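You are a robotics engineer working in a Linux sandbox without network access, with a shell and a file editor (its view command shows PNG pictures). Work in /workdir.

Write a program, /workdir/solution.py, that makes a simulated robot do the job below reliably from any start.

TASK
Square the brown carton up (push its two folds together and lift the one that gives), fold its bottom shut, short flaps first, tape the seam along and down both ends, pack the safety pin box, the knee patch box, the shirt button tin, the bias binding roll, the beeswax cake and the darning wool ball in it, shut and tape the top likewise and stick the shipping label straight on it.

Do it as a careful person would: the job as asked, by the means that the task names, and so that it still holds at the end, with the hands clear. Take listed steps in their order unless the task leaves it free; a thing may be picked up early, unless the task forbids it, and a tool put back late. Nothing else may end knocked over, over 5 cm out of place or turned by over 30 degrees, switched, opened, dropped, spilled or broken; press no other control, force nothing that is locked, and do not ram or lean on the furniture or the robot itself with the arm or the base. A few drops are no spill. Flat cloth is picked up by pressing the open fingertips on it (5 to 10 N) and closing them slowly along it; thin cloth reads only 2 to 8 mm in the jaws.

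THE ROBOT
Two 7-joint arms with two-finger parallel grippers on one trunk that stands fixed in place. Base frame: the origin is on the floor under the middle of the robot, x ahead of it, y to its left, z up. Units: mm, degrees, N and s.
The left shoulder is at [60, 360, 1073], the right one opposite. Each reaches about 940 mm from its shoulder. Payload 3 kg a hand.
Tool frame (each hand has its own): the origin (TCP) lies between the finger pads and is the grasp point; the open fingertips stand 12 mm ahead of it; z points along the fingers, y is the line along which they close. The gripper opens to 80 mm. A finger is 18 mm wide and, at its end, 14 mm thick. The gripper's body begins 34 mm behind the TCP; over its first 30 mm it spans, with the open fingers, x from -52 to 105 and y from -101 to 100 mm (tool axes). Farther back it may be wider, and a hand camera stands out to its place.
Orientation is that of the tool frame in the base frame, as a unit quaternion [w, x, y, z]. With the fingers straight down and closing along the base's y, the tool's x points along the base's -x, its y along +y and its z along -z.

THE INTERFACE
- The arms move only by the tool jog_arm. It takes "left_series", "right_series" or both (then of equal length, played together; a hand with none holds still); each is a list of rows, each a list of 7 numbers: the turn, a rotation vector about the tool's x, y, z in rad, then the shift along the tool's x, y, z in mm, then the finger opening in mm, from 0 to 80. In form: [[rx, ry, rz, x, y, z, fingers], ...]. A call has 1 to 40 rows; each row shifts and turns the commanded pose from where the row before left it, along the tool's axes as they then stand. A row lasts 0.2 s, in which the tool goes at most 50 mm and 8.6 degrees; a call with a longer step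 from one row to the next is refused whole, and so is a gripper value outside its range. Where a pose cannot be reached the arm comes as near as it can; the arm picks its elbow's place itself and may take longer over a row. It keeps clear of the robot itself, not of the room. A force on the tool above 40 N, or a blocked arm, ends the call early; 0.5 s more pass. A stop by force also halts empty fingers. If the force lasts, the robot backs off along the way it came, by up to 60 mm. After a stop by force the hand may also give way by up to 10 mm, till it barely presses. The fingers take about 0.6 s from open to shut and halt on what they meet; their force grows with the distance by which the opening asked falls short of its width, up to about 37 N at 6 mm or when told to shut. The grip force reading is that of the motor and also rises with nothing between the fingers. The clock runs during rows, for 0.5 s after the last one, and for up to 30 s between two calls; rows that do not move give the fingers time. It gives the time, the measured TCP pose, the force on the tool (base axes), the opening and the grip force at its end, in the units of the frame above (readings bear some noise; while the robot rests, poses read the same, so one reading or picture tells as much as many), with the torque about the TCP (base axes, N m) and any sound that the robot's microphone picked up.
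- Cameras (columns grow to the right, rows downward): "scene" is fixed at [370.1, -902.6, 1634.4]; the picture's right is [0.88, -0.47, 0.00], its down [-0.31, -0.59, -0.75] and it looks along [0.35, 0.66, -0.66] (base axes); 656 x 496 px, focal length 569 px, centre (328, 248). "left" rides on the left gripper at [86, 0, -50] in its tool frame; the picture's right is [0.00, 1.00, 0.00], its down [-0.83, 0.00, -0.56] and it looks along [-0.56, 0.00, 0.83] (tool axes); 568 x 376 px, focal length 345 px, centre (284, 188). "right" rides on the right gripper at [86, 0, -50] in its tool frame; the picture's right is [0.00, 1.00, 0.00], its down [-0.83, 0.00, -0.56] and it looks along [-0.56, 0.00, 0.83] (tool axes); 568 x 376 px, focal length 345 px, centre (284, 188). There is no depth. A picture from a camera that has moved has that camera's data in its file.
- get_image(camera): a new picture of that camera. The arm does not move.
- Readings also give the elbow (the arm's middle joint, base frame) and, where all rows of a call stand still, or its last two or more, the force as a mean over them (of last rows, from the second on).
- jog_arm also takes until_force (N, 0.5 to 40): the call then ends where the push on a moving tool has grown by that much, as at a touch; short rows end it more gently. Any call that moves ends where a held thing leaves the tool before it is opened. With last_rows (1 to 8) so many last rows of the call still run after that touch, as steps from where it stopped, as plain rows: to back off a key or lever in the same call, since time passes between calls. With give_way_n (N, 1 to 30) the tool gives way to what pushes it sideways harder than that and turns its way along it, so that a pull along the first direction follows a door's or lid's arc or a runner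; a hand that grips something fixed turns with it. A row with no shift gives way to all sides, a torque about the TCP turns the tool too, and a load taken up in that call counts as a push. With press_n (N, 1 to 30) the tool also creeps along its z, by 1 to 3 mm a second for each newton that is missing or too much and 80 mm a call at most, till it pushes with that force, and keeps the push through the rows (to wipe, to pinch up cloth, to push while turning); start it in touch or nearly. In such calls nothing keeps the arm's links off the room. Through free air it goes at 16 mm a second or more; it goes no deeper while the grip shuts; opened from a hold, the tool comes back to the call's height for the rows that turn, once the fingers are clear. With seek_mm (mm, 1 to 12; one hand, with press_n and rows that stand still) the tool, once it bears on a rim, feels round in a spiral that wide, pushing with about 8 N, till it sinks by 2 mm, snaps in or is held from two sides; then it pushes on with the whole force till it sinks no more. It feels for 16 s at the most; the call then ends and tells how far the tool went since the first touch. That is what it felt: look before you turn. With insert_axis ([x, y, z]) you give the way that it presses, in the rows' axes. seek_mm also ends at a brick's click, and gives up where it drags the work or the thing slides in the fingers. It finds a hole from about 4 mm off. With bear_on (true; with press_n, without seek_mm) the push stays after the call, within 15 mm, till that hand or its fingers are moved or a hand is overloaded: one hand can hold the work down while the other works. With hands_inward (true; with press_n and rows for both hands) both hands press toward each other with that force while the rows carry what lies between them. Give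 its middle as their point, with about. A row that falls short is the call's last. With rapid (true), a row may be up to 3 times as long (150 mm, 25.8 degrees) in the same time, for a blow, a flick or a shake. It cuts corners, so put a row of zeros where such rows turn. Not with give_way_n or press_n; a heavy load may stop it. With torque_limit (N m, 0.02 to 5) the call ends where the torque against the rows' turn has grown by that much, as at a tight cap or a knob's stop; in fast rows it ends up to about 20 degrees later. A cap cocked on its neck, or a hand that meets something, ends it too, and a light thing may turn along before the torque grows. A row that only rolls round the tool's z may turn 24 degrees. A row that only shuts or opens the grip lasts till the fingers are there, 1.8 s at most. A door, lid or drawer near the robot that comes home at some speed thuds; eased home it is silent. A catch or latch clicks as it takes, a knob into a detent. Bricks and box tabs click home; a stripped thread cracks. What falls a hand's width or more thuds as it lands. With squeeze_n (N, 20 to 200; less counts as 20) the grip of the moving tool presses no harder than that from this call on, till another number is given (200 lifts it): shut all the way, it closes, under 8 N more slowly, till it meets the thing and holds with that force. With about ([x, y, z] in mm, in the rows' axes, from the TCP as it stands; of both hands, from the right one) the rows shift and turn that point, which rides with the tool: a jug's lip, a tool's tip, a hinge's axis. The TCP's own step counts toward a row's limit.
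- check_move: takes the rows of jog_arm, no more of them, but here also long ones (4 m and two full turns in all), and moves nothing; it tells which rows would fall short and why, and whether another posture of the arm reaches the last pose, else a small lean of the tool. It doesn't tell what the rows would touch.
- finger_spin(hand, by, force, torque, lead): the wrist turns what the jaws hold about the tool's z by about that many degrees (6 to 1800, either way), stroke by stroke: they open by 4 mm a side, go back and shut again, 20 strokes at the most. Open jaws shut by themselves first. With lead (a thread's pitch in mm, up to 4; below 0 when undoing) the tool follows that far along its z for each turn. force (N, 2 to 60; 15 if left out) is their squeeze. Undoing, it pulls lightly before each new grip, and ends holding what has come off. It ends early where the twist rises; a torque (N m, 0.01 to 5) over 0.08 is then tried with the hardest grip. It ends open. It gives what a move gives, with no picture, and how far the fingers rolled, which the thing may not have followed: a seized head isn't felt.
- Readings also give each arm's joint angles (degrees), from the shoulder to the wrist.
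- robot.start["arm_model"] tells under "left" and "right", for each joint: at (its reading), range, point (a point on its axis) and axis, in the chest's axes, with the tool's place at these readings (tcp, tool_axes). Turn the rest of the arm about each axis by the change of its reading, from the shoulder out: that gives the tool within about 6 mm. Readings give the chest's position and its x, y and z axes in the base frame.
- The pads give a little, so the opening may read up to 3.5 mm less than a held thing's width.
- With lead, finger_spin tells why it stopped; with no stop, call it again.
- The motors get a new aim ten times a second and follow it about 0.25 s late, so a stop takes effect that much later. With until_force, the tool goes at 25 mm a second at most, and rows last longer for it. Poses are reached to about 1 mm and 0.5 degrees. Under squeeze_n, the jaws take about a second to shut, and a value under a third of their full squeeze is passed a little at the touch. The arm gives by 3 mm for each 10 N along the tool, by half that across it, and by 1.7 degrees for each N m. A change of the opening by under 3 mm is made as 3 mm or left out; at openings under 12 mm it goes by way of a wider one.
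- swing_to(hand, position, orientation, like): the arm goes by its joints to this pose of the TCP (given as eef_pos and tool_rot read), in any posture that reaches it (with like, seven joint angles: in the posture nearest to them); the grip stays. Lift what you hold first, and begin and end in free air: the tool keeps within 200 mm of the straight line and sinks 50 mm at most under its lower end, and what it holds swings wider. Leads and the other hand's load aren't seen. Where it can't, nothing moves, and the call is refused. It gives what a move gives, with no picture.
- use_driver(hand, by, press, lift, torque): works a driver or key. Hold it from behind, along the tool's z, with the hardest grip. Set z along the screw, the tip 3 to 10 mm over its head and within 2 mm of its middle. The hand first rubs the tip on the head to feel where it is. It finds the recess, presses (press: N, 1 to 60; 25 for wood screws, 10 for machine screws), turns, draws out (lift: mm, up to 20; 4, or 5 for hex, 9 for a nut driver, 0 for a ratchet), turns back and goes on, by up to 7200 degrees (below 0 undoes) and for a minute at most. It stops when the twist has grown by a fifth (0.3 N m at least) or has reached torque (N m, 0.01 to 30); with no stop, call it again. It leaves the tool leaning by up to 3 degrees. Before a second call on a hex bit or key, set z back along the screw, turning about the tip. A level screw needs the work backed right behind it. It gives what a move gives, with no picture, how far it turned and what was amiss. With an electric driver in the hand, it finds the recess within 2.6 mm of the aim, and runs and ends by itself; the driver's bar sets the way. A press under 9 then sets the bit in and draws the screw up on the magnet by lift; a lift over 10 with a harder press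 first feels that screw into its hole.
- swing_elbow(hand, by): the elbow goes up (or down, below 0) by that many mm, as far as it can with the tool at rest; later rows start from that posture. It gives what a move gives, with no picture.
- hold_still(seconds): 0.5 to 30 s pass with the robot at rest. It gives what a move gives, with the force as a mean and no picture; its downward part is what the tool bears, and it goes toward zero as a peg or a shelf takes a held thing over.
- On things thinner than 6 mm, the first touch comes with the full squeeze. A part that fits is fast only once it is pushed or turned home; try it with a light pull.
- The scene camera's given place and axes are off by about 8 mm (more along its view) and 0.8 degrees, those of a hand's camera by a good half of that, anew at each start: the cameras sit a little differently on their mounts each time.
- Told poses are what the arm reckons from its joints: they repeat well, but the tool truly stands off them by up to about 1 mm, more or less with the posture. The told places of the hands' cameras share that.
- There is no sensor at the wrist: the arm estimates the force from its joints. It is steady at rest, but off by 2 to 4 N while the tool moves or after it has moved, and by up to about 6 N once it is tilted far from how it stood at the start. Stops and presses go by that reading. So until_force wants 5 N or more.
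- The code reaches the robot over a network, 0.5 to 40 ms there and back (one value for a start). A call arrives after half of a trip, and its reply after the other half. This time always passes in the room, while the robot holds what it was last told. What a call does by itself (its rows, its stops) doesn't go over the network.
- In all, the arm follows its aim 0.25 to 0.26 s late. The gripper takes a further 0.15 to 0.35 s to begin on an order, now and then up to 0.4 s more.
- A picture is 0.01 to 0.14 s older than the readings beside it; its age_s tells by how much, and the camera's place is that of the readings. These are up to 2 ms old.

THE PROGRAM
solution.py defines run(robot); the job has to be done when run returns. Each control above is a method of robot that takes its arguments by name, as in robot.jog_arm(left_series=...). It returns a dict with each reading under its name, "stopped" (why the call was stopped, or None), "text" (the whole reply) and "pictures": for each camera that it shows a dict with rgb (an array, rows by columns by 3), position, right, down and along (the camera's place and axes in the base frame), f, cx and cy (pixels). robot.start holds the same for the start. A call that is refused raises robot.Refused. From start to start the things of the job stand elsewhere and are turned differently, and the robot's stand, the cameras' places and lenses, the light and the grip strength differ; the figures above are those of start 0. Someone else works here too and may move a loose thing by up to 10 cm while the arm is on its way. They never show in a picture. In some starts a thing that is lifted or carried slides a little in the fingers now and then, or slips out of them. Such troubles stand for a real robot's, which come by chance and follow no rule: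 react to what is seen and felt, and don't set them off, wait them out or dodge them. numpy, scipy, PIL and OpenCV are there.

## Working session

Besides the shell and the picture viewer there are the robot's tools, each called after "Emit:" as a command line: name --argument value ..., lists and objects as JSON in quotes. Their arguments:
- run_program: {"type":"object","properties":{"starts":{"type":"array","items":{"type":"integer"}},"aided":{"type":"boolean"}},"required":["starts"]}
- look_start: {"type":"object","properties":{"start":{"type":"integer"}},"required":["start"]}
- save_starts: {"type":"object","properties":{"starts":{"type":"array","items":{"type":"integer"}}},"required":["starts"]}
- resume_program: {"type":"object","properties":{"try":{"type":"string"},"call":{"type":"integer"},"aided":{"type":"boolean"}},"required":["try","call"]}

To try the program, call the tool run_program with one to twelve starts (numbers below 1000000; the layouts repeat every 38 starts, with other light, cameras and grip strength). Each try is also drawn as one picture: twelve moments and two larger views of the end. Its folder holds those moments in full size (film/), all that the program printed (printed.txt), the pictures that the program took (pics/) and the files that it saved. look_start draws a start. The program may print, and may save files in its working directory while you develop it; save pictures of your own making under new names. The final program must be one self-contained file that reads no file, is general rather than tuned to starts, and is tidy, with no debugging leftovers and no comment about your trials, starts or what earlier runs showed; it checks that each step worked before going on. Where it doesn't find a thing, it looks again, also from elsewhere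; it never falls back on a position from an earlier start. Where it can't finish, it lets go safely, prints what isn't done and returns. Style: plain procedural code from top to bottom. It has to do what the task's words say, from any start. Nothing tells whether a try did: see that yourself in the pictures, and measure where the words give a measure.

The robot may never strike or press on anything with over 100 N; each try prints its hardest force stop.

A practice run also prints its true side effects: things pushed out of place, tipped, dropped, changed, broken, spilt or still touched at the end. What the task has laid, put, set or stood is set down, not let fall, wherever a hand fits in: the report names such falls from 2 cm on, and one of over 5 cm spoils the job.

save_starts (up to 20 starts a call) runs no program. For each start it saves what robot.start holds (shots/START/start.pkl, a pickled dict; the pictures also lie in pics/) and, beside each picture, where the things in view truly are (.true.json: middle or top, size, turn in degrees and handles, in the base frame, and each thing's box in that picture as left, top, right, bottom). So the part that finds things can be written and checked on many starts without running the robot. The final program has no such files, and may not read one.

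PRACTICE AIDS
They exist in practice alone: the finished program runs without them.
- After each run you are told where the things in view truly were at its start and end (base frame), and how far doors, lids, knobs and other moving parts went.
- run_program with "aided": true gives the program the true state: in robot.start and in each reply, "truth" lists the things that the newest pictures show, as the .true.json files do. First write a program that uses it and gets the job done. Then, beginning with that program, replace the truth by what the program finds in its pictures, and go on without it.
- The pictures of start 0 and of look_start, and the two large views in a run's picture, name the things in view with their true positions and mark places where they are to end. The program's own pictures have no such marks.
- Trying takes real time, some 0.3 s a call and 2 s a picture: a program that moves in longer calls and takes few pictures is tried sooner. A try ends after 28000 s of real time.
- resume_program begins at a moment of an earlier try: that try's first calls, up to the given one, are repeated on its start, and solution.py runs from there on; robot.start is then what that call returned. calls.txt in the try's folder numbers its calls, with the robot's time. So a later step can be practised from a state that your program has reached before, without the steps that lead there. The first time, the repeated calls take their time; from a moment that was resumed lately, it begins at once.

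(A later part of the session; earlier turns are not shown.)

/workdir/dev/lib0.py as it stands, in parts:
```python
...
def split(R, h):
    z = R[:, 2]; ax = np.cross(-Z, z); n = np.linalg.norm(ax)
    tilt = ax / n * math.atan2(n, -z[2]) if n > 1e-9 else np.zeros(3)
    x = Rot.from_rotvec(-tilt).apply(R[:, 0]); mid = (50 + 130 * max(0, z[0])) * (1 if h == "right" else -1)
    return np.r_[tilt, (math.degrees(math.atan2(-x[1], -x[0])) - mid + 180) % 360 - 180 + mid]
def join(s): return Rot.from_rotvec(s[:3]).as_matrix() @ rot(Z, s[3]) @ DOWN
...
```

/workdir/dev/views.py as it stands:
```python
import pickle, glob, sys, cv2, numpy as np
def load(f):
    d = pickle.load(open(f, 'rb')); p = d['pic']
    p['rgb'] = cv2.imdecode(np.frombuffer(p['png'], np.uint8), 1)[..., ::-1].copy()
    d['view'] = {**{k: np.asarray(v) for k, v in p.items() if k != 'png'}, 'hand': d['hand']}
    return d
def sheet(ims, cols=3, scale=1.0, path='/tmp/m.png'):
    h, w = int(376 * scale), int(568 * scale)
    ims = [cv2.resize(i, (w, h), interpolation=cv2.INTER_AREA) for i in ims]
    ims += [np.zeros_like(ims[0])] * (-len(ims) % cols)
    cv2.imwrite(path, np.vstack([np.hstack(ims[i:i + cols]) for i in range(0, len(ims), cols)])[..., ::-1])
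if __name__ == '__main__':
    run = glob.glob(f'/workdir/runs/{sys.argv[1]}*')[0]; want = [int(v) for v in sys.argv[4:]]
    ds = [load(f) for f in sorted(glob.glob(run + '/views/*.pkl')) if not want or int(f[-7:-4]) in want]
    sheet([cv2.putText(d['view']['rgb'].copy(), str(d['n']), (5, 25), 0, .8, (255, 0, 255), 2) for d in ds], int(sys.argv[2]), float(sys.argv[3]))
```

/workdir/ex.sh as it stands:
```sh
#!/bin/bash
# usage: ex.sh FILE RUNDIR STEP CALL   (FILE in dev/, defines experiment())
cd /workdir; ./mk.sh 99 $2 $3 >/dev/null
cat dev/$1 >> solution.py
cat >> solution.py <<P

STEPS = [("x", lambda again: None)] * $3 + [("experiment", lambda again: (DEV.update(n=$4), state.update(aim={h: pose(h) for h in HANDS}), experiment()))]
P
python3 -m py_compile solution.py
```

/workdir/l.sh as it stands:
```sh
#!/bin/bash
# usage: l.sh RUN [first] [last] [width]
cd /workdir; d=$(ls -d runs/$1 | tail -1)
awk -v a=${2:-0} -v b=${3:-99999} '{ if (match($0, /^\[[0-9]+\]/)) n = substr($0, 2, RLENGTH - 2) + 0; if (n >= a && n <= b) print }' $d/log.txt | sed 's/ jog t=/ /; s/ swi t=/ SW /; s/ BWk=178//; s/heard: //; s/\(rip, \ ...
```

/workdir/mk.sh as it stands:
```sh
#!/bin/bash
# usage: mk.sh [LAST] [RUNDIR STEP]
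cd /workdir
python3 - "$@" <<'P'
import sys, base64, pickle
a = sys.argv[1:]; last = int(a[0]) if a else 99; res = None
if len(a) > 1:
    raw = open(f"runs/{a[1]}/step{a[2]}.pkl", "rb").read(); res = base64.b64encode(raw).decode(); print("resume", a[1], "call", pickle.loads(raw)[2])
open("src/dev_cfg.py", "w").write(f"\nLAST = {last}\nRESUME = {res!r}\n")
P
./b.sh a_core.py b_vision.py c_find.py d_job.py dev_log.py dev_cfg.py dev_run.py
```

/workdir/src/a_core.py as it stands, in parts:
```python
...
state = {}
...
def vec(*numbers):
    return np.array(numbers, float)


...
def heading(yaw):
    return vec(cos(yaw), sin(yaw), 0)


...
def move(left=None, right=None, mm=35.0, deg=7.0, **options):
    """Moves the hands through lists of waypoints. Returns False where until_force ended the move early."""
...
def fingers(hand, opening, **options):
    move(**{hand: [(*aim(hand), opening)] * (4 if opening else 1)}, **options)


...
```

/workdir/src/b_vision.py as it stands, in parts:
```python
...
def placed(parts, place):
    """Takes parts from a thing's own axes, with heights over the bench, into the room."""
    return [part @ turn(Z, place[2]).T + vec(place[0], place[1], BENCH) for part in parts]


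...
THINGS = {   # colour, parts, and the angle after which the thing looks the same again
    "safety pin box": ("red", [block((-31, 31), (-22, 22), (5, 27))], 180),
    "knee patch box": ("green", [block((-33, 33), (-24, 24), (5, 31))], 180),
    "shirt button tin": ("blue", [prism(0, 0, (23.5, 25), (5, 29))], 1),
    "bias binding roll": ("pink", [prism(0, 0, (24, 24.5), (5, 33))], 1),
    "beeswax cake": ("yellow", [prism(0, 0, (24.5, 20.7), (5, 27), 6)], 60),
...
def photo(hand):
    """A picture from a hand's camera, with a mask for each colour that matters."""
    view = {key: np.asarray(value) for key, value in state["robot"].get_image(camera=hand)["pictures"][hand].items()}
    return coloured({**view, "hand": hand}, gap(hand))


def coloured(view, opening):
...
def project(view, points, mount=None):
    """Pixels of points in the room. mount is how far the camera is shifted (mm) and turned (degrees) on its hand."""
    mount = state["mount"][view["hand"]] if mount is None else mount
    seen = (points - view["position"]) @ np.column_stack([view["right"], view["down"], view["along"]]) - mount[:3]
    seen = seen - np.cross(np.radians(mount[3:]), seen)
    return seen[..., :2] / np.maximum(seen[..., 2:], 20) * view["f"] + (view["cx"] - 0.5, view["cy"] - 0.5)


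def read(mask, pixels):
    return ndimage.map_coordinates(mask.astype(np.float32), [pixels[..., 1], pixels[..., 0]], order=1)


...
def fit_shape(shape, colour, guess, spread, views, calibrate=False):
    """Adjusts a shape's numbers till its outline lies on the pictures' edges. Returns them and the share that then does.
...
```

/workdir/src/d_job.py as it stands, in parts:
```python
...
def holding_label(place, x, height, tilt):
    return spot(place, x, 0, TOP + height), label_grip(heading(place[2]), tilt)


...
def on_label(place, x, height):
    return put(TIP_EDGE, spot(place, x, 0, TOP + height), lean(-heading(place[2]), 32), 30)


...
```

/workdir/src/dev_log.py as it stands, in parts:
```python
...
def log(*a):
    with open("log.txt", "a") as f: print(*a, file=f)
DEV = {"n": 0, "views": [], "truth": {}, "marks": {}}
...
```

View /tmp/m.png

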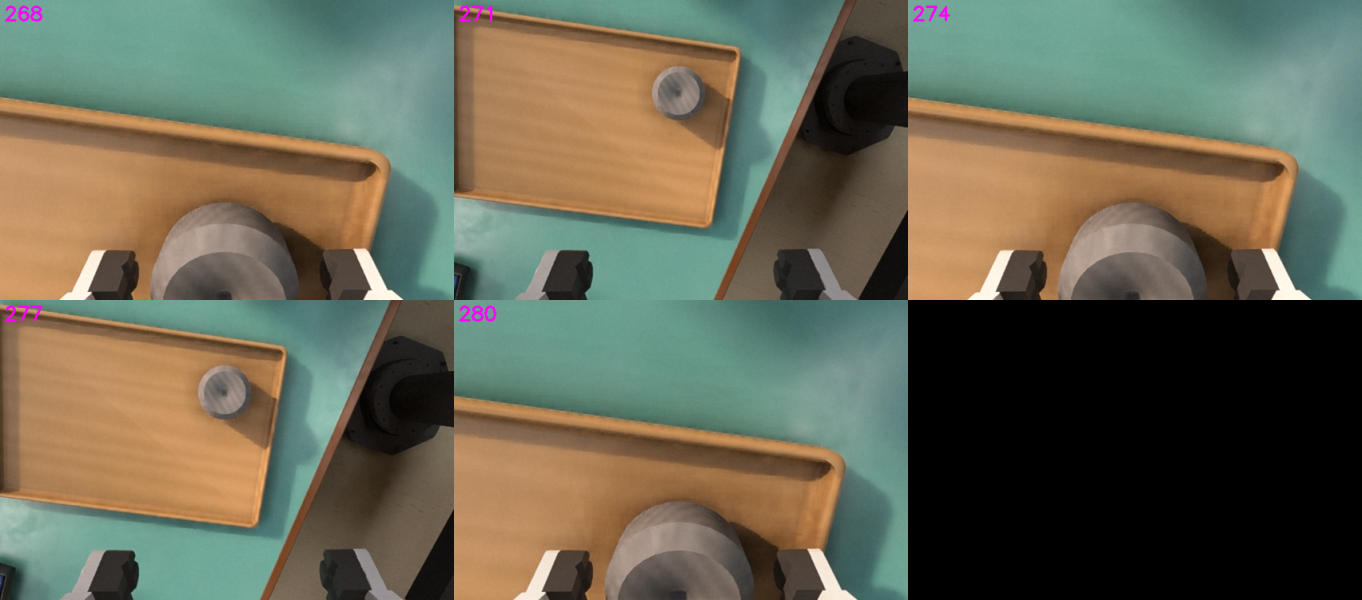

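```bash
cd /workdir; cat dev/tv.py; cat dev/ed.py; cat > dev/st.py <<'E'
import sys, glob, pickle, os, re
sys.path.insert(0, '/workdir/dev')
from views import load
exec("".join(open(f'/workdir/src/{f}').read() for f in ('a_core.py', 'b_vision.py', 'c_find.py', 'd_job.py')))
for run in sorted(glob.glob('/workdir/runs/088_*')):
    if not os.path.exists(run + '/step1.pkl'): continue
    state.update(pickle.load(open(run + '/step1.pkl', 'rb'))[1])
    txt = open(run + '/log.txt').read().split('\n'); cur = None; out = []
    for l in txt:
        m = re.match(r'   find (.*) \[(.*?)\] true', l)
        if m: cur = m.group(1), np.array(m.group(2).split(), float)
        m = re.match(r'\[(\d+)\] still_there', l)
        if m:
            d = load(f'{run}/views/{int(m.group(1)):03d}.pkl'); v = coloured(d['view'], d['reading']['left_finger_gap'])
            name, place = cur; colour, parts, _ = THINGS[name]
            def area(pl):
                cover = np.zeros(v['clear'].shape, np.uint8)
                cv2.fillConvexPoly(cover, cv2.convexHull(np.round(project(v, placed(parts, pl)[0])).astype(np.int32)), 1)
                return v['masks'][colour][(cover > 0) & v['clear']].mean()
            p, share = fit_shape(lambda x: placed(parts, x), colour, place, (10, 10, 2), [v])
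            out.append(f"{name.split()[-2][:4]} {share:.2f}/{np.linalg.norm(p[:2]-place[:2]):.0f} a{area(place):.2f}({max(area(place + 15 * heading(a)) for a in range(0, 360, 45)):.2f})")
    print(run[-7:], " | ".join(out[:7]))
E
python3 dev/st.py
```

```text
import sys, time; sys.path.insert(0, '/workdir/dev')
from views import *
exec(open('/workdir/src/a_core.py').read() + open('/workdir/src/b_vision.py').read())
np.set_printoptions(precision=1, suppress=True, linewidth=200)
def getviews(run):
    ds = [load(f) for f in sorted(glob.glob(run + '/views/*.pkl'))]; ds = [d for d in ds if d['hand'] != 'scene']
    for d in ds: d['view'] = coloured(d['view'], d['reading'].get(d['hand'] + '_finger_gap', 80))
    return ds
def true_place(T, name):
    t = T[{'tray': 'order tray', 'tape gun': 'teal tape gun', 'label': 'shipping label', 'flat carton': 'brown carton'}.get(name, name)]
    p = vec(*t['centre'][:2], t['yaw'])
    if name == 'flat carton': p = vec(*spot(p, 75, 0, 0)[:2], p[2] + 90)
    if name == 'label': p[2] += 90
    return p
def err(p, T, name):
    if p is None: return None
    d = p[:3] - true_place(T, name); d[2] = wrap(d[2], THINGS[name][2]) if THINGS[name][2] > 1 else 0; return d
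def draw(view, parts, colour):
    im = view['rgb'].copy(); w, n, pts = silhouette(view, parts); off = edge_offsets(view, colour, pts, n, 3)
    for p, o in zip(pts, off): cv2.circle(im, (int(p[0] + .5), int(p[1] + .5)), 1, (0, 0, 255) if abs(o) < 2 else (255, 0, 0), -1)
    return im
if __name__ == '__main__':
    E = {}; SH = {}
    for run in sorted(glob.glob('/workdir/runs/' + sys.argv[1])):
        T = pickle.load(open(run + '/truth.pkl', 'rb')); V = [d['view'] for d in getviews(run)]
        state['mount'] = {h: np.zeros(6) for h in HANDS}; t0 = time.time()
        g = likely_places('flat carton', V[:2], (640, -50), 400)[0]; g[2] = true_place(T, 'flat carton')[2] + err(g, T, 'flat carton')[2]
        x, share = fit_shape(lambda x: placed(carton_parts('flat', x[3], [0] * 4), x), 'brown', np.r_[g, 2], (10, 10, 5, .5), V[2:8], True)
        s = f"{run[-7:]} flat {err(x, T, 'flat carton')} {x[3]:.1f} {share:.2f} {time.time() - t0:.1f}s"; E.setdefault('flat', []).append(err(x, T, 'flat carton'))
        for name in list(THINGS)[:-1]:
            for tag, views in (('far', V[:2]), ('near', {'tape gun': V[8:9], 'label': V[9:10], 'knee patch box': V[10:11]}.get(name, V[10:12]))):
                if not views or name == 'tray' and tag == 'near': continue
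                tp = true_place(T, 'tray' if tag == 'far' and name in ITEMS else name); e = err(find_in(name, views, tp, 130 if tag == 'near' else 220), T, name); SH.setdefault(name + ' ' + tag, []).append(state['share'][:2] if e is not None and np.abs(e[:2]).max() < 5 else [-state['share'][0], 0])
                if e is None or np.abs(e).max() > 5: s += f" | {name} {tag} {e}"
                else: E.setdefault(name + ' ' + tag, []).append(e)
        print(s)
    for k, v in E.items(): print(f"{k:24s}", len(v), np.mean(v, 0), np.std(v, 0), np.abs(v).max(0), *[f'{a:.2f}/{b:.2f}' for a, b in sorted(SH.get(k, []))[:4]], 'second', max([b for a, b in SH.get(k, [(0, 0)])]))
A, B, C, D, L = ['/workdir/src/' + f for f in ('a_core.py', 'b_vision.py', 'c_find.py', 'd_job.py', 'dev_log.py')]
def sub(path, old, new):
    s = open(path).read(); assert s.count(old) == 1, (path, old, s.count(old)); open(path, 'w').write(s.replace(old, new))
def func(path, name, new):
    """replace a whole top-level function"""
    import re
    s = open(path).read(); m = re.search(rf"^def {name}\(.*?(?=^\S|\Z)", s, re.S | re.M); assert m, name
    tail = m.group(0)[len(m.group(0).rstrip()):]
    open(path, 'w').write(s[:m.start()] + (new.strip() + tail if new.strip() else "") + s[m.end():])Traceback (most recent call last):
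  File "/workdir/dev/st.py", line 14, in <module>
    d = load(f'{run}/views/{int(m.group(1)):03d}.pkl'); v = coloured(d['view'], d['reading']['left_finger_gap'])
                                                                                ~~~~~~~~~~~~^^^^^^^^^^^^^^^^^^^
KeyError: 'left_finger_gap'
```

```bash
cd /workdir; sed -i "s/d\['reading'\]\['left_finger_gap'\]/min(80, ITEMS[cur[0]]['grips'][0][1] + 20)/" dev/st.py; python3 dev/st.py
```

```text
_start0 pin 1.00/2 a1.00(1.00) | patc 0.96/1 a0.98(1.00) | butt 0.67/1 a0.98(1.00) | bind 0.91/1 a0.67(0.59) | bees 0.93/1 a0.63(0.56) | wool 0.81/1 a0.97(1.00)
start12 
start16 pin 1.00/1 a0.97(1.00) | patc 0.93/1 a0.99(1.00) | butt 0.95/1 a0.99(1.00) | bind 0.93/2 a0.60(0.49) | bees 1.00/1 a0.61(0.51) | wool 0.95/1 a1.00(1.00)
start17 pin 0.95/2 a0.98(1.00) | patc 0.87/2 a0.98(1.00) | butt 0.51/2 a0.95(0.99) | bind 0.94/3 a0.64(0.55) | bees 0.57/2 a0.61(0.53) | wool 0.39/9 a0.69(0.98) | wool 0.40/9 a0.69(0.98)
start20 pin 1.00/0 a1.00(1.00) | patc 1.00/1 a1.00(1.00) | butt 0.63/5 a0.88(1.00) | bind 0.00/0 a0.00(0.00) | bind 0.88/2 a0.65(0.58) | bees 1.00/1 a0.66(0.57) | wool 0.97/1 a1.00(1.00)
start24 pin 0.85/0 a0.99(1.00) | patc 0.81/1 a0.98(1.00) | butt 0.39/2 a0.96(1.00) | bind 0.95/3 a0.55(0.45) | bees 0.97/2 a0.54(0.43) | wool 0.74/1 a0.99(1.00)
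start27 
_start3 pin 0.98/1 a0.99(1.00) | patc 0.92/1 a0.99(1.00) | butt 0.85/1 a1.00(1.00) | bind 0.93/2 a0.59(0.51) | bees 1.00/1 a0.55(0.45) | wool 0.89/1 a1.00(1.00)
start31 pin 1.00/0 a0.98(1.00) | patc 0.97/0 a0.97(1.00) | butt 0.46/2 a0.96(1.00) | bind 0.93/2 a0.60(0.50) | bees 1.00/0 a0.57(0.47) | wool 0.75/1 a0.98(1.00)
start33 pin 1.00/1 a0.99(1.00) | patc 1.00/1 a0.96(0.99) | butt 0.64/0 a0.98(1.00) | bind 0.87/2 a0.78(0.67) | bees 0.42/2 a0.78(0.69) | wool 0.97/1 a1.00(1.00)
_start6 pin 1.00/0 a0.99(0.99) | patc 0.98/1 a0.99(1.00) | butt 0.77/2 a1.00(1.00) | bind 0.86/3 a0.55(0.47) | bees 0.98/1 a0.54(0.44) | wool 0.79/1 a0.91(1.00)
_start9 pin 1.00/1 a0.99(1.00) | patc 0.98/1 a0.99(1.00) | butt 0.66/1 a0.99(1.00) | bind 0.94/2 a0.57(0.47) | bees 0.98/0 a0.57(0.45) | wool 0.76/1 a0.99(1.00)
```

```bash
cd /workdir; ./l.sh 088_start6 362 392 220; ls runs/088_start6 runs/088_start6/film; ls runs/088_start6/views | tail -8
```

```text
[362] views_of_carton:668 photo right
   fit shut [605.9 -14.1   6.7] -> [605.5 -12.5   6.6] shear 90.1 share 0.88 [88. 88. 88. 88.]
[363] park:305 SW 770 |l 420,430,1230.6 F=1.6,-1.6,0.6 g=19.9 q=-10,-34,-0,128,-0,86,-11
[364] take_label:1273 SW 775 |r 691,-504,1131.2 F=0.3,-0.7,-1.6 g=49.9 q=95,-22,-101,108,-22,49,-181
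[365] has_moved:555 photo right
   find label [ 691.6 -503.7    2.1] true ([691.0, -504.0, 955.0], -88.0)
[366] take_label:1280 SW 780 |r 605,-507,1085.1 F=0.7,-0.2,-2.2 g=49.9 q=1,-1,-28,126,61,60,13
[367] take_label:1281 782 |r 610,-507,965.8 F=1.2,0.5,-2.2 g=27.9
[368] take_label:1282 785 |r 646,-505,975.5 F=1.1,-0.3,-3.2 g=27.9 <shipping [692, -504, 961]/-88/0>
[369] take_label:1283 786 |r 647,-505,975.5 F=2.1,-0.6,-2.7 g=0.4 <shipping [695, -504, 967]/-88/0>
[370] take_label:1284 788 |r 631,-506,1007.1 F=1.8,0.2,-2.8 g=0.4
[371] take_label:1286 789 |r 635,-506,1155.0 F=1.7,-0.5,-3.2 g=0.4
[372] lay_label:1296 SW 791 |r 613,-72,1135.0 F=-0.9,-1.4,-2.7 g=0.4 q=12,33,-1,72,51,112,-11
[373] lay_label:1297 792 |r 608,-32,1095.3 F=-1.3,-0.6,-2.0 g=0.4
[374] lay_label:1298 SW 795 |l 591,110,1150.6 F=-0.2,-1.3,0.0 g=19.9 q=13,-3,5,116,35,58,-82
[375] lay_label:1300 799 |r 610,-49,1008.5 F=-1.8,0.0,-1.4 g=0.4 C[684, -7, 927]/-83/90  <pin [643, -11, 894]/-173/0> <patch [573, -19, 896]/7/0> <button [643, -11, 917]/-177/0> <binding [574, -20, 923]/4/0> <beeswax [57
[376] lay_label:1301 photo left
   label [ 0.4 -0.2 -0.1] 0.8023255813953488
[377] stick_label:1319 801 |l 599,44,995.4 F=0.9,-0.3,1.8 g=29.9
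[378] stick_label:1320 802 |l 599,44,989.3 F=-3.7,0.1,22.1 g=29.8
[379] stick_label:1321 804 |l 599,44,989.3 F=-3.7,0.3,22.3 g=29.8 |r 609,-49,1009.1 F=-1.5,-1.4,-1.2 g=16.4
[380] stick_label:1322 806 |l 599,44,989.2 F=-3.5,0.4,22.0 g=29.8 |r 613,-84,1009.0 F=-0.7,-0.3,-2.0 g=16.4
[381] stick_label:1323 810 |l 599,44,989.2 F=-3.3,0.4,22.0 g=29.8 |r 554,-270,1146.6 F=-1.9,-1.0,-3.3 g=16.4
[382] stick_label:1324 818 |l 604,2,993.8 F=0.8,-1.7,-0.8 g=29.9 C[683, -2, 927]/-83/90  <pin [642, -7, 894]/-172/0> <patch [573, -15, 896]/7/0> <button [643, -7, 917]/-177/0> <binding [573, -16, 923]/5/0> <beeswax [573,
[383] stick_label:1324 824 |l 610,-46,994.0 F=1.1,-0.4,-1.2 g=29.9
[384] stick_label:1325 826 |l 592,102,1180.0 F=1.0,-1.4,-1.2 g=29.9
[385] views_of_carton:666 SW 828 |l 473,146,1203.2 F=1.8,-2.1,-0.2 g=29.9 q=25,-23,0,126,5,68,-26
[386] views_of_carton:666 SW 830 |r 473,-171,1203.1 F=0.7,-0.7,-1.6 g=16.4 q=21,-25,2,127,6,69,-29
[387] views_of_carton:668 photo left
[388] views_of_carton:668 photo right
TROUBLE the label is not on the carton ['do:1422', 'label_top:1405']
runs/088_start6:
calls.txt
film
film.png
log.txt
pics
printed.txt
solution.py
step0.pkl
step1.pkl
step10.pkl
step11.pkl
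step12.pkl
step13.pkl
step14.pkl
step2.pkl
step3.pkl
step4.pkl
step5.pkl
step6.pkl
step7.pkl
step8.pkl
step9.pkl
truth.pkl
views

runs/088_start6/film:
00_0s.png
01_36s.png
02_62s.png
03_101s.png
04_147s.png
05_214s.png
06_270s.png
07_381s.png
08_528s.png
09_703s.png
10_780s.png
11_830s.png
362.pkl
365.pkl
376.pkl
387.pkl
388.pkl
389.pkl
390.pkl
391.pkl
```

```bash
cd /workdir; python3 dev/views.py 088_start6 3 1 376 387 388 389 390 391; grep -n "shipping" runs/088_start6/log.txt | tail -5 | cut -c1-400 | grep -o "^\[[0-9]*\]\|<shipping[^>]*>"
```

```text
<shipping [692, -504, 961]/-88/0>
<shipping [695, -504, 967]/-88/0>
```

View /tmp/m.png

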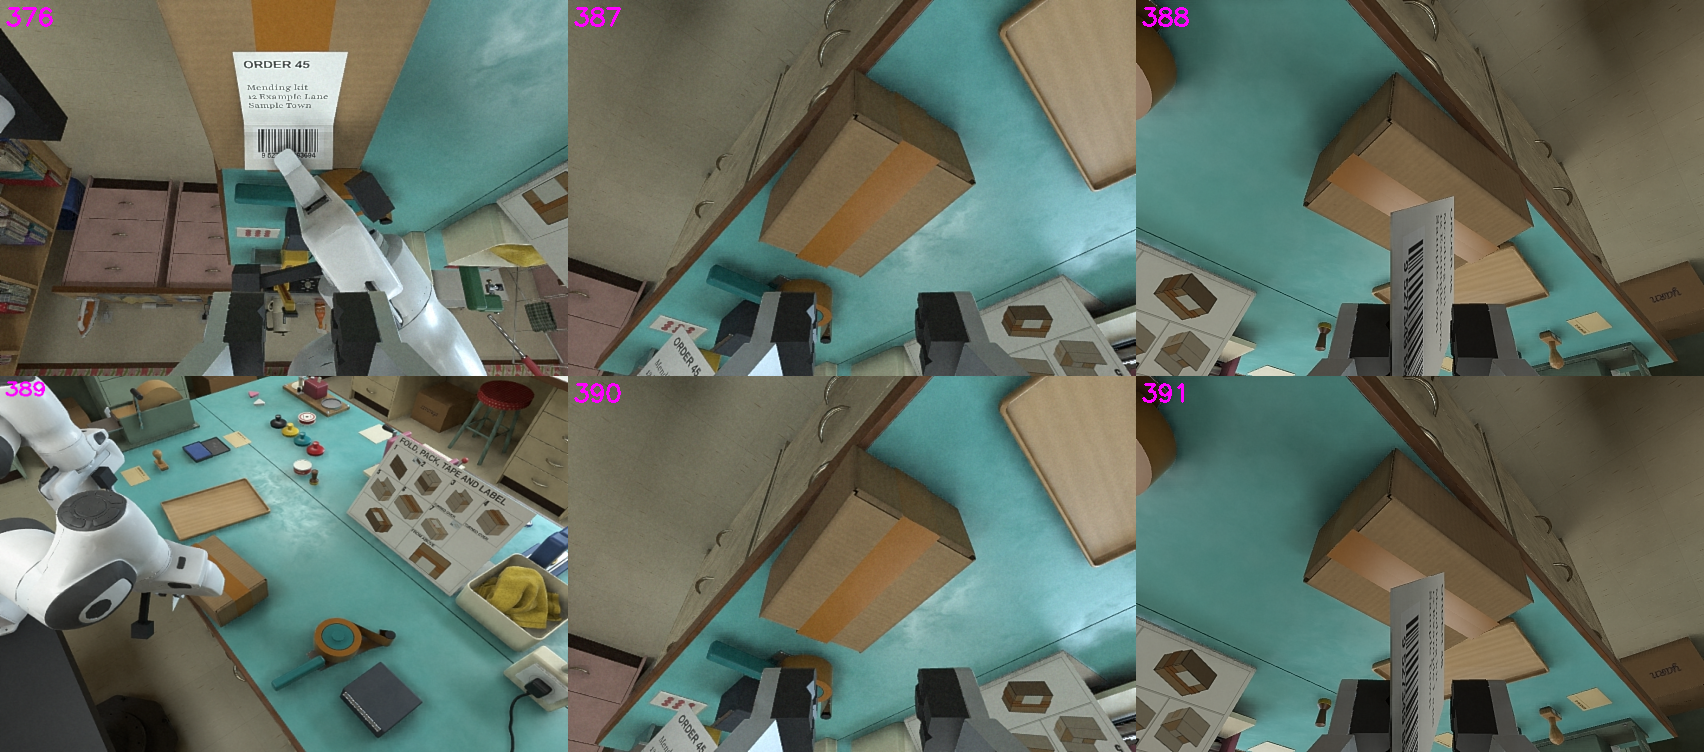

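```bash
cd /workdir; for s in 0 3 9 16 24 31 33 6; do echo "== $s"; grep -A7 "lay_label:1300" runs/088_start$s/log.txt | sed 's/ C\[.*//' | cut -c1-170; done; cat > /tmp/v.py <<'E'
import sys, re; sys.path.insert(0, '/workdir/dev')
from views import *
ims = []
for s in (0, 3, 9, 16, 24, 31, 33, 6):
    run = f'/workdir/runs/088_start{s}'; n = int(re.findall(r'\[(\d+)\] lay_label:1301 photo', open(run + '/log.txt').read())[-1])
    ims.append(cv2.putText(load(f'{run}/views/{n:03d}.pkl')['view']['rgb'].copy(), str(s), (5, 25), 0, .8, (255, 0, 255), 2))
sheet(ims, 3, 1)
E
python3 /tmp/v.py
```

```text
== 0
[379] lay_label:1300 jog t=811 |r 616,-88,1008.1 F=0.9,1.3,1.5 g=0.4
[380] lay_label:1301 photo left
   label [ 0.7 -2.2 -0.2] 0.8045977011494253
[381] stick_label:1319 jog t=813 |l 611,4,994.6 F=1.6,-0.7,0.4 g=30.2
[382] stick_label:1320 jog t=814 |l 611,5,989.6 F=-2.6,1.6,20.1 g=30.2
[383] stick_label:1321 jog t=816 |l 611,5,989.6 F=-2.6,1.6,20.0 g=30.2 |r 616,-88,1008.4 F=-0.1,0.7,-1.2 g=16.6
[384] stick_label:1322 jog t=818 |l 611,5,989.6 F=-2.9,2.0,20.3 g=30.2 |r 617,-123,1008.4 F=-1.2,0.9,-2.0 g=16.6 <shipping [613, -53, 975]/3/0>
[385] stick_label:1323 jog t=822 |l 611,5,989.6 F=-2.2,1.9,19.7 g=30.2 |r 546,-305,1146.4 F=-0.5,-0.6,-0.6 g=16.6
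== 3
[371] lay_label:1300 jog t=798 |r 669,-49,1008.7 F=0.8,0.2,-0.6 g=0.5
[372] lay_label:1301 photo left
   label [-0.6  2.3 -0.3] 0.7888888888888889
[373] stick_label:1319 jog t=800 |l 658,44,995.0 F=-1.9,-1.8,-0.8 g=30.1
[374] stick_label:1320 jog t=802 |l 658,44,989.6 F=-4.4,-2.3,18.7 g=30.4
[375] stick_label:1321 jog t=804 |l 658,44,989.5 F=-3.9,-2.6,18.6 g=30.4 |r 669,-49,1008.1 F=0.4,-0.9,-1.1 g=16.3
[376] stick_label:1322 jog t=806 |l 658,44,989.5 F=-3.6,-2.5,18.5 g=30.4 |r 674,-84,1008.4 F=-0.3,0.6,0.9 g=16.3 <shipping [665, -12, 975]/6/0>
[377] stick_label:1323 jog t=810 |l 658,44,989.5 F=-2.9,-2.0,18.1 g=30.4 |r 615,-269,1145.7 F=0.4,1.0,-0.2 g=16.3
== 9
[407] lay_label:1300 jog t=883 |r 598,-48,1008.2 F=-0.5,0.2,1.1 g=0.4
[408] lay_label:1301 photo left
   label [-0.8  1.7 -0.1] 0.8
[409] stick_label:1319 jog t=884 |l 587,44,994.6 F=-2.0,-0.3,-0.4 g=30.0
[410] stick_label:1320 jog t=886 |l 586,45,989.6 F=-4.4,1.0,19.6 g=30.0
[411] stick_label:1321 jog t=888 |l 587,45,989.6 F=-4.1,0.9,19.5 g=30.0 |r 597,-48,1008.7 F=-0.3,0.4,0.3 g=16.3
[412] stick_label:1322 jog t=890 |l 587,45,989.5 F=-3.6,0.7,18.9 g=30.0 |r 601,-83,1008.3 F=0.6,-0.4,-0.5 g=16.3 <shipping [593, -11, 975]/6/0>
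[413] stick_label:1323 jog t=894 |l 587,45,989.5 F=-3.6,1.3,19.1 g=30.0 |r 541,-268,1146.4 F=0.6,1.9,1.3 g=16.3
== 16
[385] lay_label:1300 jog t=816 |r 596,-50,1007.9 F=0.3,-0.7,-1.8 g=0.5
[386] lay_label:1301 photo left
   label [-0.3  2.2 -0.1] 0.8
[387] stick_label:1319 jog t=817 |l 585,42,994.5 F=0.4,-1.3,1.9 g=30.1
[388] stick_label:1320 jog t=819 |l 585,42,990.0 F=-5.2,-1.2,22.1 g=29.9
[389] stick_label:1321 jog t=821 |l 585,42,990.0 F=-5.5,-1.0,22.9 g=29.9 |r 596,-50,1008.4 F=1.5,-1.2,-1.5 g=16.3
[390] stick_label:1322 jog t=823 |l 585,42,990.0 F=-4.9,-1.3,22.1 g=29.9 |r 600,-86,1008.9 F=0.9,-0.6,-1.8 g=16.3 <shipping [592, -13, 975]/7/0>
[391] stick_label:1323 jog t=826 |l 585,42,990.0 F=-3.6,-1.2,21.5 g=29.9 |r 541,-271,1146.4 F=2.4,-1.0,-1.8 g=16.3
== 24
[369] lay_label:1300 jog t=787 |r 618,-52,1008.0 F=-1.0,-0.4,0.7 g=0.4
[370] lay_label:1301 photo left
   label [ 3.2 -0.7  0. ] 0.7727272727272727
[371] stick_label:1319 jog t=789 |l 608,42,994.2 F=-1.9,0.3,-0.5 g=30.3
[372] stick_label:1320 jog t=791 |l 607,42,988.8 F=-5.9,1.8,19.2 g=30.3
[373] stick_label:1321 jog t=793 |l 607,42,988.8 F=-5.6,1.8,19.1 g=30.3 |r 618,-51,1008.1 F=0.0,-1.2,0.1 g=16.4
[374] stick_label:1322 jog t=796 |l 607,42,988.8 F=-5.9,2.1,19.3 g=30.3 |r 622,-86,1008.4 F=-0.9,0.3,0.2 g=16.4 <shipping [616, -16, 975]/6/0>
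[375] stick_label:1323 jog t=799 |l 607,42,988.8 F=-4.5,1.4,18.5 g=30.3 |r 561,-272,1145.6 F=-0.5,1.0,-0.7 g=16.4
== 31
[397] lay_label:1300 jog t=835 |r 594,-138,1008.1 F=-0.8,1.7,-0.8 g=0.3
[398] lay_label:1301 photo left
   label [ 1.6 -1.   0. ] 0.6888888888888889
[399] stick_label:1319 jog t=837 |l 595,-45,993.8 F=0.1,-3.0,0.3 g=30.1
[400] stick_label:1320 jog t=839 |l 596,-45,989.7 F=-5.8,-1.3,19.9 g=30.1
[401] stick_label:1321 jog t=840 |l 596,-45,989.7 F=-5.6,-1.4,19.9 g=30.1 |r 594,-139,1008.3 F=-1.7,2.1,0.9 g=16.3
[402] stick_label:1322 jog t=843 |l 596,-45,989.7 F=-5.7,-0.9,19.8 g=30.1 |r 594,-174,1008.8 F=-1.5,1.7,-0.8 g=16.3 <shipping [596, -103, 975]/-1/0>
[403] stick_label:1323 jog t=846 |l 596,-45,989.6 F=-5.3,-0.9,19.4 g=30.1 |r 510,-350,1145.8 F=-1.6,1.5,-0.6 g=16.3
== 33
[399] lay_label:1300 jog t=843 |r 601,-49,1008.1 F=1.4,0.4,-0.6 g=0.5
[400] lay_label:1301 photo left
   label [ 3.   0.1 -0.2] 0.7912087912087912
[401] stick_label:1319 jog t=845 |l 589,43,995.1 F=1.2,0.0,-1.3 g=30.1
[402] stick_label:1320 jog t=847 |l 589,43,989.2 F=-4.3,-0.4,18.8 g=30.1
[403] stick_label:1321 jog t=849 |l 589,43,989.2 F=-4.0,-0.5,18.7 g=30.1 |r 600,-48,1008.5 F=0.4,-0.8,-0.2 g=16.3
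[404] stick_label:1322 jog t=851 |l 589,43,989.2 F=-3.8,-0.3,18.3 g=30.1 |r 605,-84,1008.8 F=2.4,-0.7,0.3 g=16.3 <shipping [598, -13, 975]/7/0>
[405] stick_label:1323 jog t=854 |l 589,43,989.2 F=-3.7,-0.3,18.0 g=30.1 |r 548,-271,1146.4 F=2.9,-1.2,-1.1 g=16.3
== 6
[375] lay_label:1300 jog t=799 |r 610,-49,1008.5 F=-1.8,0.0,-1.4 g=0.4
[376] lay_label:1301 photo left
   label [ 0.4 -0.2 -0.1] 0.8023255813953488
[377] stick_label:1319 jog t=801 |l 599,44,995.4 F=0.9,-0.3,1.8 g=29.9
[378] stick_label:1320 jog t=802 |l 599,44,989.3 F=-3.7,0.1,22.1 g=29.8
[379] stick_label:1321 jog t=804 |l 599,44,989.3 F=-3.7,0.3,22.3 g=29.8 |r 609,-49,1009.1 F=-1.5,-1.4,-1.2 g=16.4
[380] stick_label:1322 jog t=806 |l 599,44,989.2 F=-3.5,0.4,22.0 g=29.8 |r 613,-84,1009.0 F=-0.7,-0.3,-2.0 g=16.4
[381] stick_label:1323 jog t=810 |l 599,44,989.2 F=-3.3,0.4,22.0 g=29.8 |r 554,-270,1146.6 F=-1.9,-1.0,-3.3 g=16.4
```

View /tmp/m.png

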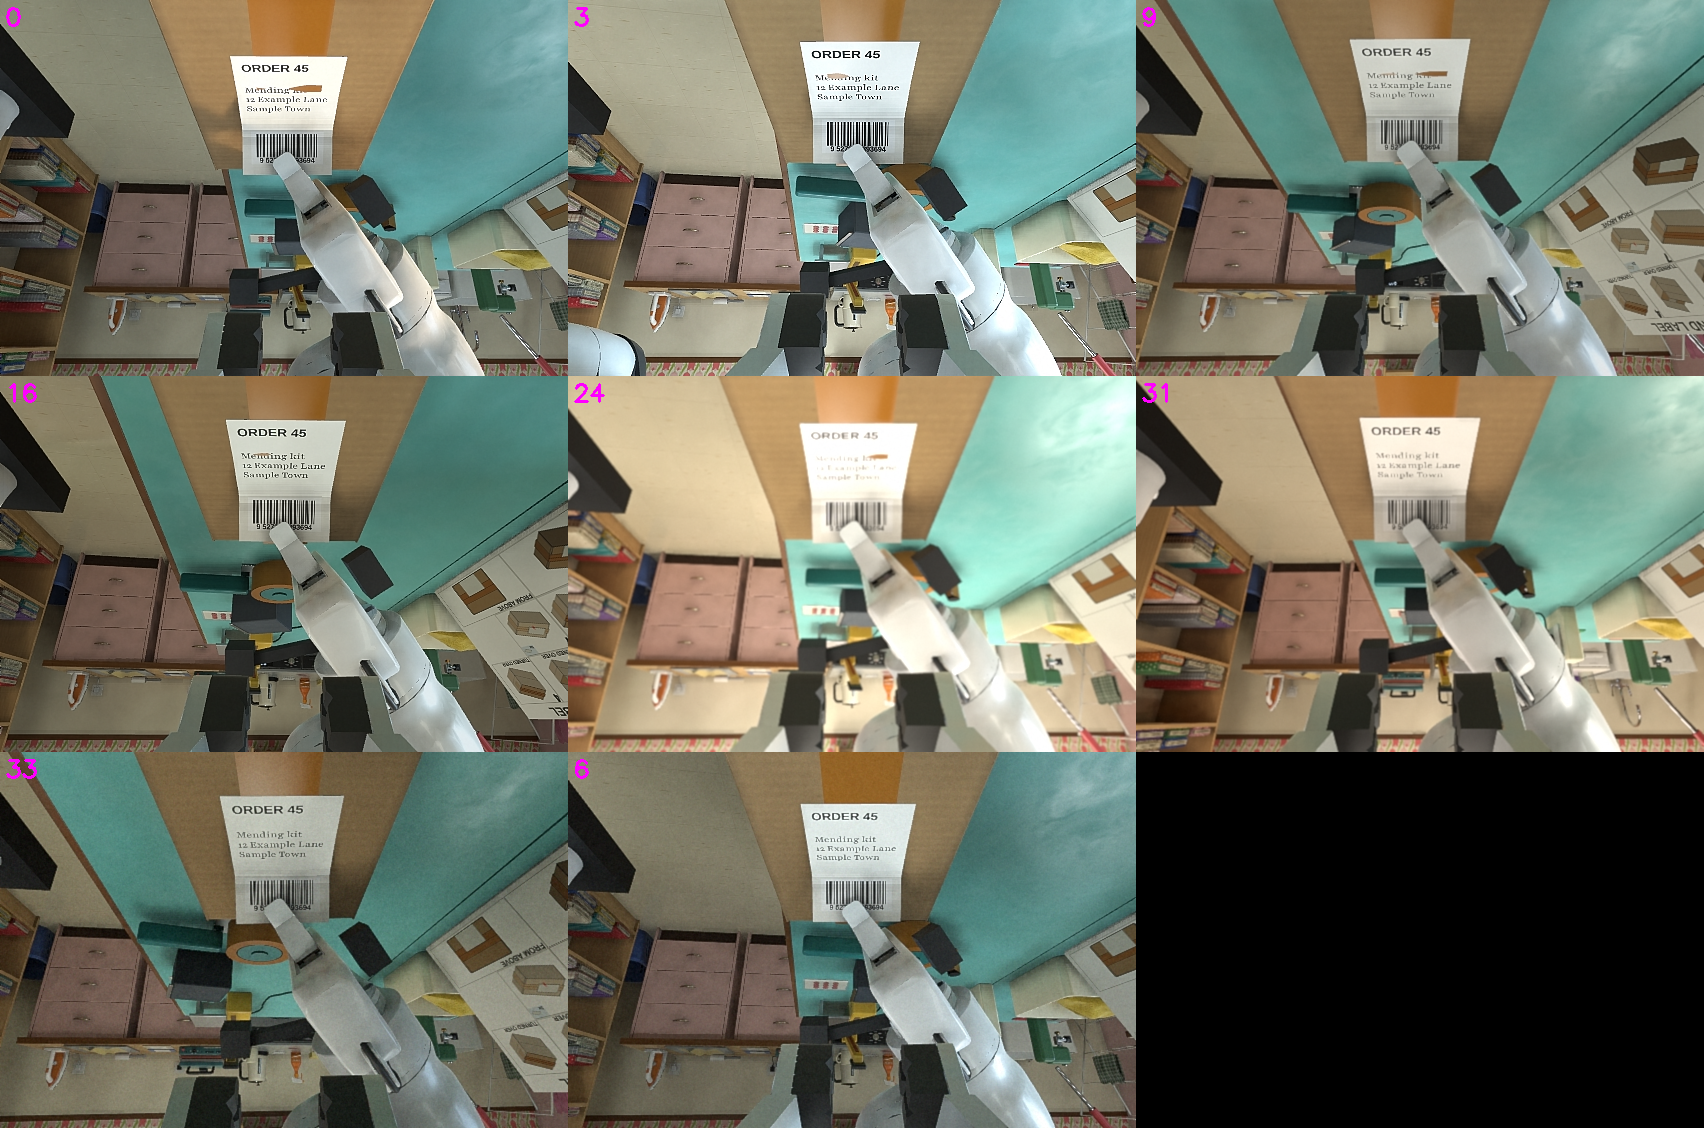

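```bash
cd /workdir; cat > dev/e48.py <<'E'


def experiment():
    goal = state["box"] + (0, 0, 90); goal = vec(605.5, -12.5, 96.6); aimed = goal
    state["opening"].update(right=0, left=20)
    def tell(tag):
        state["robot"].get_image(camera="scene")
        log("   ", tag, {k: v for k, v in DEV["truth"]["shipping label"].items() if k != "name"}, [(k, v.get("now")) for k, v in DEV["truth"].items() if "label" in k])
    tell("laid")
    move(left=[on_label(goal, 60, 60), on_label(goal, 42, 14)])
    tell("over")
    move(left=[on_label(goal, 42, -1.5)], mm=3)
    tell("pressed"); photo("right"); photo("left")
    fingers("right", 16)
    tell("open"); photo("right")
    for x in (-41, -45, -53, -72):
        move(right=[holding_label(aimed, x, 33, 58)], mm=4)
        tell(f"back {x}"); photo("right")
E
./ex.sh e48.py 088_start6 14 376
```

```text
(no output)
```

Emit:
resume_program --try "088_start6" --call 376 --aided true

```text
start 6: the program ran to its end; ended at 810 s after 22 calls; force stops 0; side effects: kit label is still touched; kit box back top is still touched; kit box front top is still touched; picture: runs/089_start6/film.png
truly, at the start (base frame, mm): brown carton middle [658.0, 21.0, 882.0], turned -81.0 degrees; safety pin box middle [857.0, 322.0, 896.0], turned 176.0 degrees; brown carton inside top [619.0, 14.0, 958.0], turned -81.0 degrees; knee patch box middle [765.0, 335.0, 898.0], turned 168.0 degrees; shirt button tin middle [674.0, 348.0, 897.0], turned 176.0 degrees; bias binding roll middle [844.0, 230.0, 899.0], turned 168.0 degrees; beeswax cake middle [753.0, 243.0, 896.0], turned 176.0 degrees; darning wool ball middle [661.0, 256.0, 901.0], turned 168.0 degrees; shipping label middle [691.0, -504.0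, 955.0], turned -88.0 degrees; order tray middle [759.0, 289.0, 887.0], turned 172.0 degrees; brown carton back bottom flap middle [599.0, -141.0, 891.0], turned to 0.0 degrees (shut 90.0, open 0.0); brown carton front bottom flap middle [575.0, 7.0, 882.0], turned to 0.0 degrees (shut 90.0, open 0.0); brown carton left bottom flap middle [573.0, 42.0, 888.0], turned to 0.0 degrees (shut 90.0, open 0.0); brown carton left wall middle [652.0, 55.0, 888.0], turned to 2.0 degrees (shut 90.0, open 0.0); brown carton back wall middle [682.0, -127.0, 891.0], turned to 178.0 degrees (shut 90.0, open 0.0); brown carton left top flap middle [731.0, 68.0, 888.0], turned to 0.0 degrees (shut 90.0, open 0.0)
truly, at the end (base frame, mm): shipping label middle [606.0, -14.0, 975.0], turned 7.0 degrees; brown carton left top flap middle [599.0, 57.0, 969.0], turned to 90.0 degrees (shut 90.0, open 0.0); brown carton right top flap middle [616.0, -89.0, 969.0], turned to 90.0 degrees (shut 90.0, open 0.0); brown carton back top flap middle [569.0, -21.0, 973.0], turned to 90.3 degrees (shut 90.0, open 0.0); brown carton front top flap middle [646.0, -11.0, 973.0], turned to 90.3 degrees (shut 90.0, open 0.0); brown carton left wall middle [594.0, 95.0, 927.0], turned to 89.9 degrees (shut 90.0, open 0.0); brown carton right wall middle [621.0, -127.0, 927.0], turned to 89.9 degrees (shut 90.0, open 0.0); brown carton back wall middle [531.0, -25.0, 927.0], turned to 90.1 degrees (shut 90.0, open 0.0); teal tape gun middle [709.0, -340.0, 909.0], turned -3.0 degrees; order tray middle [759.0, 289.0, 887.0], turned 172.0 degrees; label feeder middle [717.0, -503.0, 917.0], turned -88.0 degrees
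truly, parts that move: brown carton back bottom flap turns from 90 (shut) to 0 (open) degrees: 0 at the start, -12.3 to 90.3 on the way, 90 at the end; brown carton front bottom flap turns from 90 (shut) to 0 (open) degrees: 0 at the start, -6.5 to 90.3 on the way, 90 at the end; brown carton left bottom flap turns from 90 (shut) to 0 (open) degrees: 0 at the start, 0 to 90 on the way, 89.7 at the end; brown carton left wall turns from 90 (shut) to 0 (open) degrees: 2 at the start, 2 to 90.5 on the way, 89.9 at the end; brown carton back wall turns from 90 (shut) to 0 (open) degrees: 178 at the start, 89.5 to 178 on the way, 90.1 at the end; brown carton left top flap turns from 90 (shut) to 0 (open) degrees: 0 at the start, -47.6 to 90 on the way, 90 at the end; brown carton back top flap turns from 90 (shut) to 0 (open) degrees: 0 at the start, -110.1 to 90.3 on the way, 90.3 at the end; brown carton front top flap turns from 90 (shut) to 0 (open) degrees: 0 at the start, -109.1 to 90.3 on the way, 90.3 at the end
ALL DONE
```

```bash
cd /workdir; cut -c1-330 runs/089_start6/log.txt | sed 's/ C\[.*//'; python3 dev/views.py 089_start6 4 0.7
```

```text
==== 14 experiment call 358 cpu 1 [605.9 -14.1   6.7]
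[377] tell:1547 photo scene
    laid {'centre': [605.0, -5.0, 994.0], 'size': [76.0, 114.0, 0.0], 'yaw': 7.0, 'tilt': 6, 'foot_top_z': [975.0, 1013.0]} [('shipping label', None), ('label feeder', None)]
[378] experiment:1550 jog t=801 |l 599,42,995.0 F=0.9,-0.3,1.9 g=29.9
[379] tell:1547 photo scene
    over {'centre': [605.0, -5.0, 994.0], 'size': [76.0, 114.0, 0.0], 'yaw': 7.0, 'tilt': 6, 'foot_top_z': [975.0, 1013.0]} [('shipping label', None), ('label feeder', None)]
[380] experiment:1552 jog t=802 |l 599,43,989.5 F=-4.1,0.3,24.0 g=29.9
[381] tell:1547 photo scene
    pressed {'centre': [605.0, -5.0, 994.0], 'size': [76.0, 114.0, 0.0], 'yaw': 7.0, 'tilt': 8, 'foot_top_z': [974.0, 1013.0]} [('shipping label', None), ('label feeder', None)]
[382] experiment:1553 photo right
[383] experiment:1553 photo left 
[384] experiment:1554 jog t=804 |l 599,43,989.4 F=-3.7,0.2,23.9 g=30.0 |r 609,-49,1008.9 F=-1.7,-0.7,-1.1 g=16.4
[385] tell:1547 photo scene
    open {'centre': [605.0, -9.0, 993.0], 'size': [76.0, 114.0, 0.0], 'yaw': 7.0, 'tilt': 19, 'foot_top_z': [974.0, 1011.0]} [('shipping label', None), ('label feeder', None)]
[386] experiment:1555 photo right
[387] experiment:1557 jog t=805 |l 599,43,989.4 F=-3.9,0.5,23.7 g=30.0 |r 610,-53,1007.9 F=-1.0,0.2,-2.5 g=16.4
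[388] tell:1547 photo scene
    back -41 {'centre': [605.0, -10.0, 991.0], 'size': [76.0, 114.0, 0.0], 'yaw': 7.0, 'tilt': 18, 'foot_top_z': [974.0, 1007.0]} [('shipping label', None), ('label feeder', None)]
[389] experiment:1558 photo right
[390] experiment:1557 jog t=806 |l 599,43,989.4 F=-3.8,0.3,23.9 g=30.0 |r 611,-58,1007.6 F=-0.6,-0.4,-1.2 g=16.4
[391] tell:1547 photo scene
    back -45 {'centre': [606.0, -11.0, 989.0], 'size': [76.0, 114.0, 0.0], 'yaw': 7.0, 'tilt': 15, 'foot_top_z': [974.0, 1003.0]} [('shipping label', None), ('label feeder', None)]
[392] experiment:1558 photo right
[393] experiment:1557 jog t=807 |l 599,43,989.4 F=-3.8,0.3,23.9 g=30.0 |r 611,-65,1007.9 F=-1.9,-2.1,-1.4 g=16.4
[394] tell:1547 photo scene
    back -53 {'centre': [606.0, -12.0, 985.0], 'size': [76.0, 114.0, 0.0], 'yaw': 7.0, 'tilt': 10, 'foot_top_z': [974.0, 995.0]} [('shipping label', None), ('label feeder', None)]
[395] experiment:1558 photo right
[396] experiment:1557 jog t=810 |l 599,43,989.4 F=-3.4,0.0,23.5 g=30.0 |r 614,-83,1006.9 F=-2.1,-0.5,-2.1 g=16.4 <shipping [606, -14, 975]/7/0>
[397] tell:1547 photo scene
    back -72 {'centre': [606.0, -14.0, 975.0], 'size': [76.0, 114.0, 0.0], 'yaw': 7.0, 'tilt': 0, 'foot_top_z': [974.0, 975.0]} [('shipping label', None), ('label feeder', None)]
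[398] experiment:1558 photo right
```

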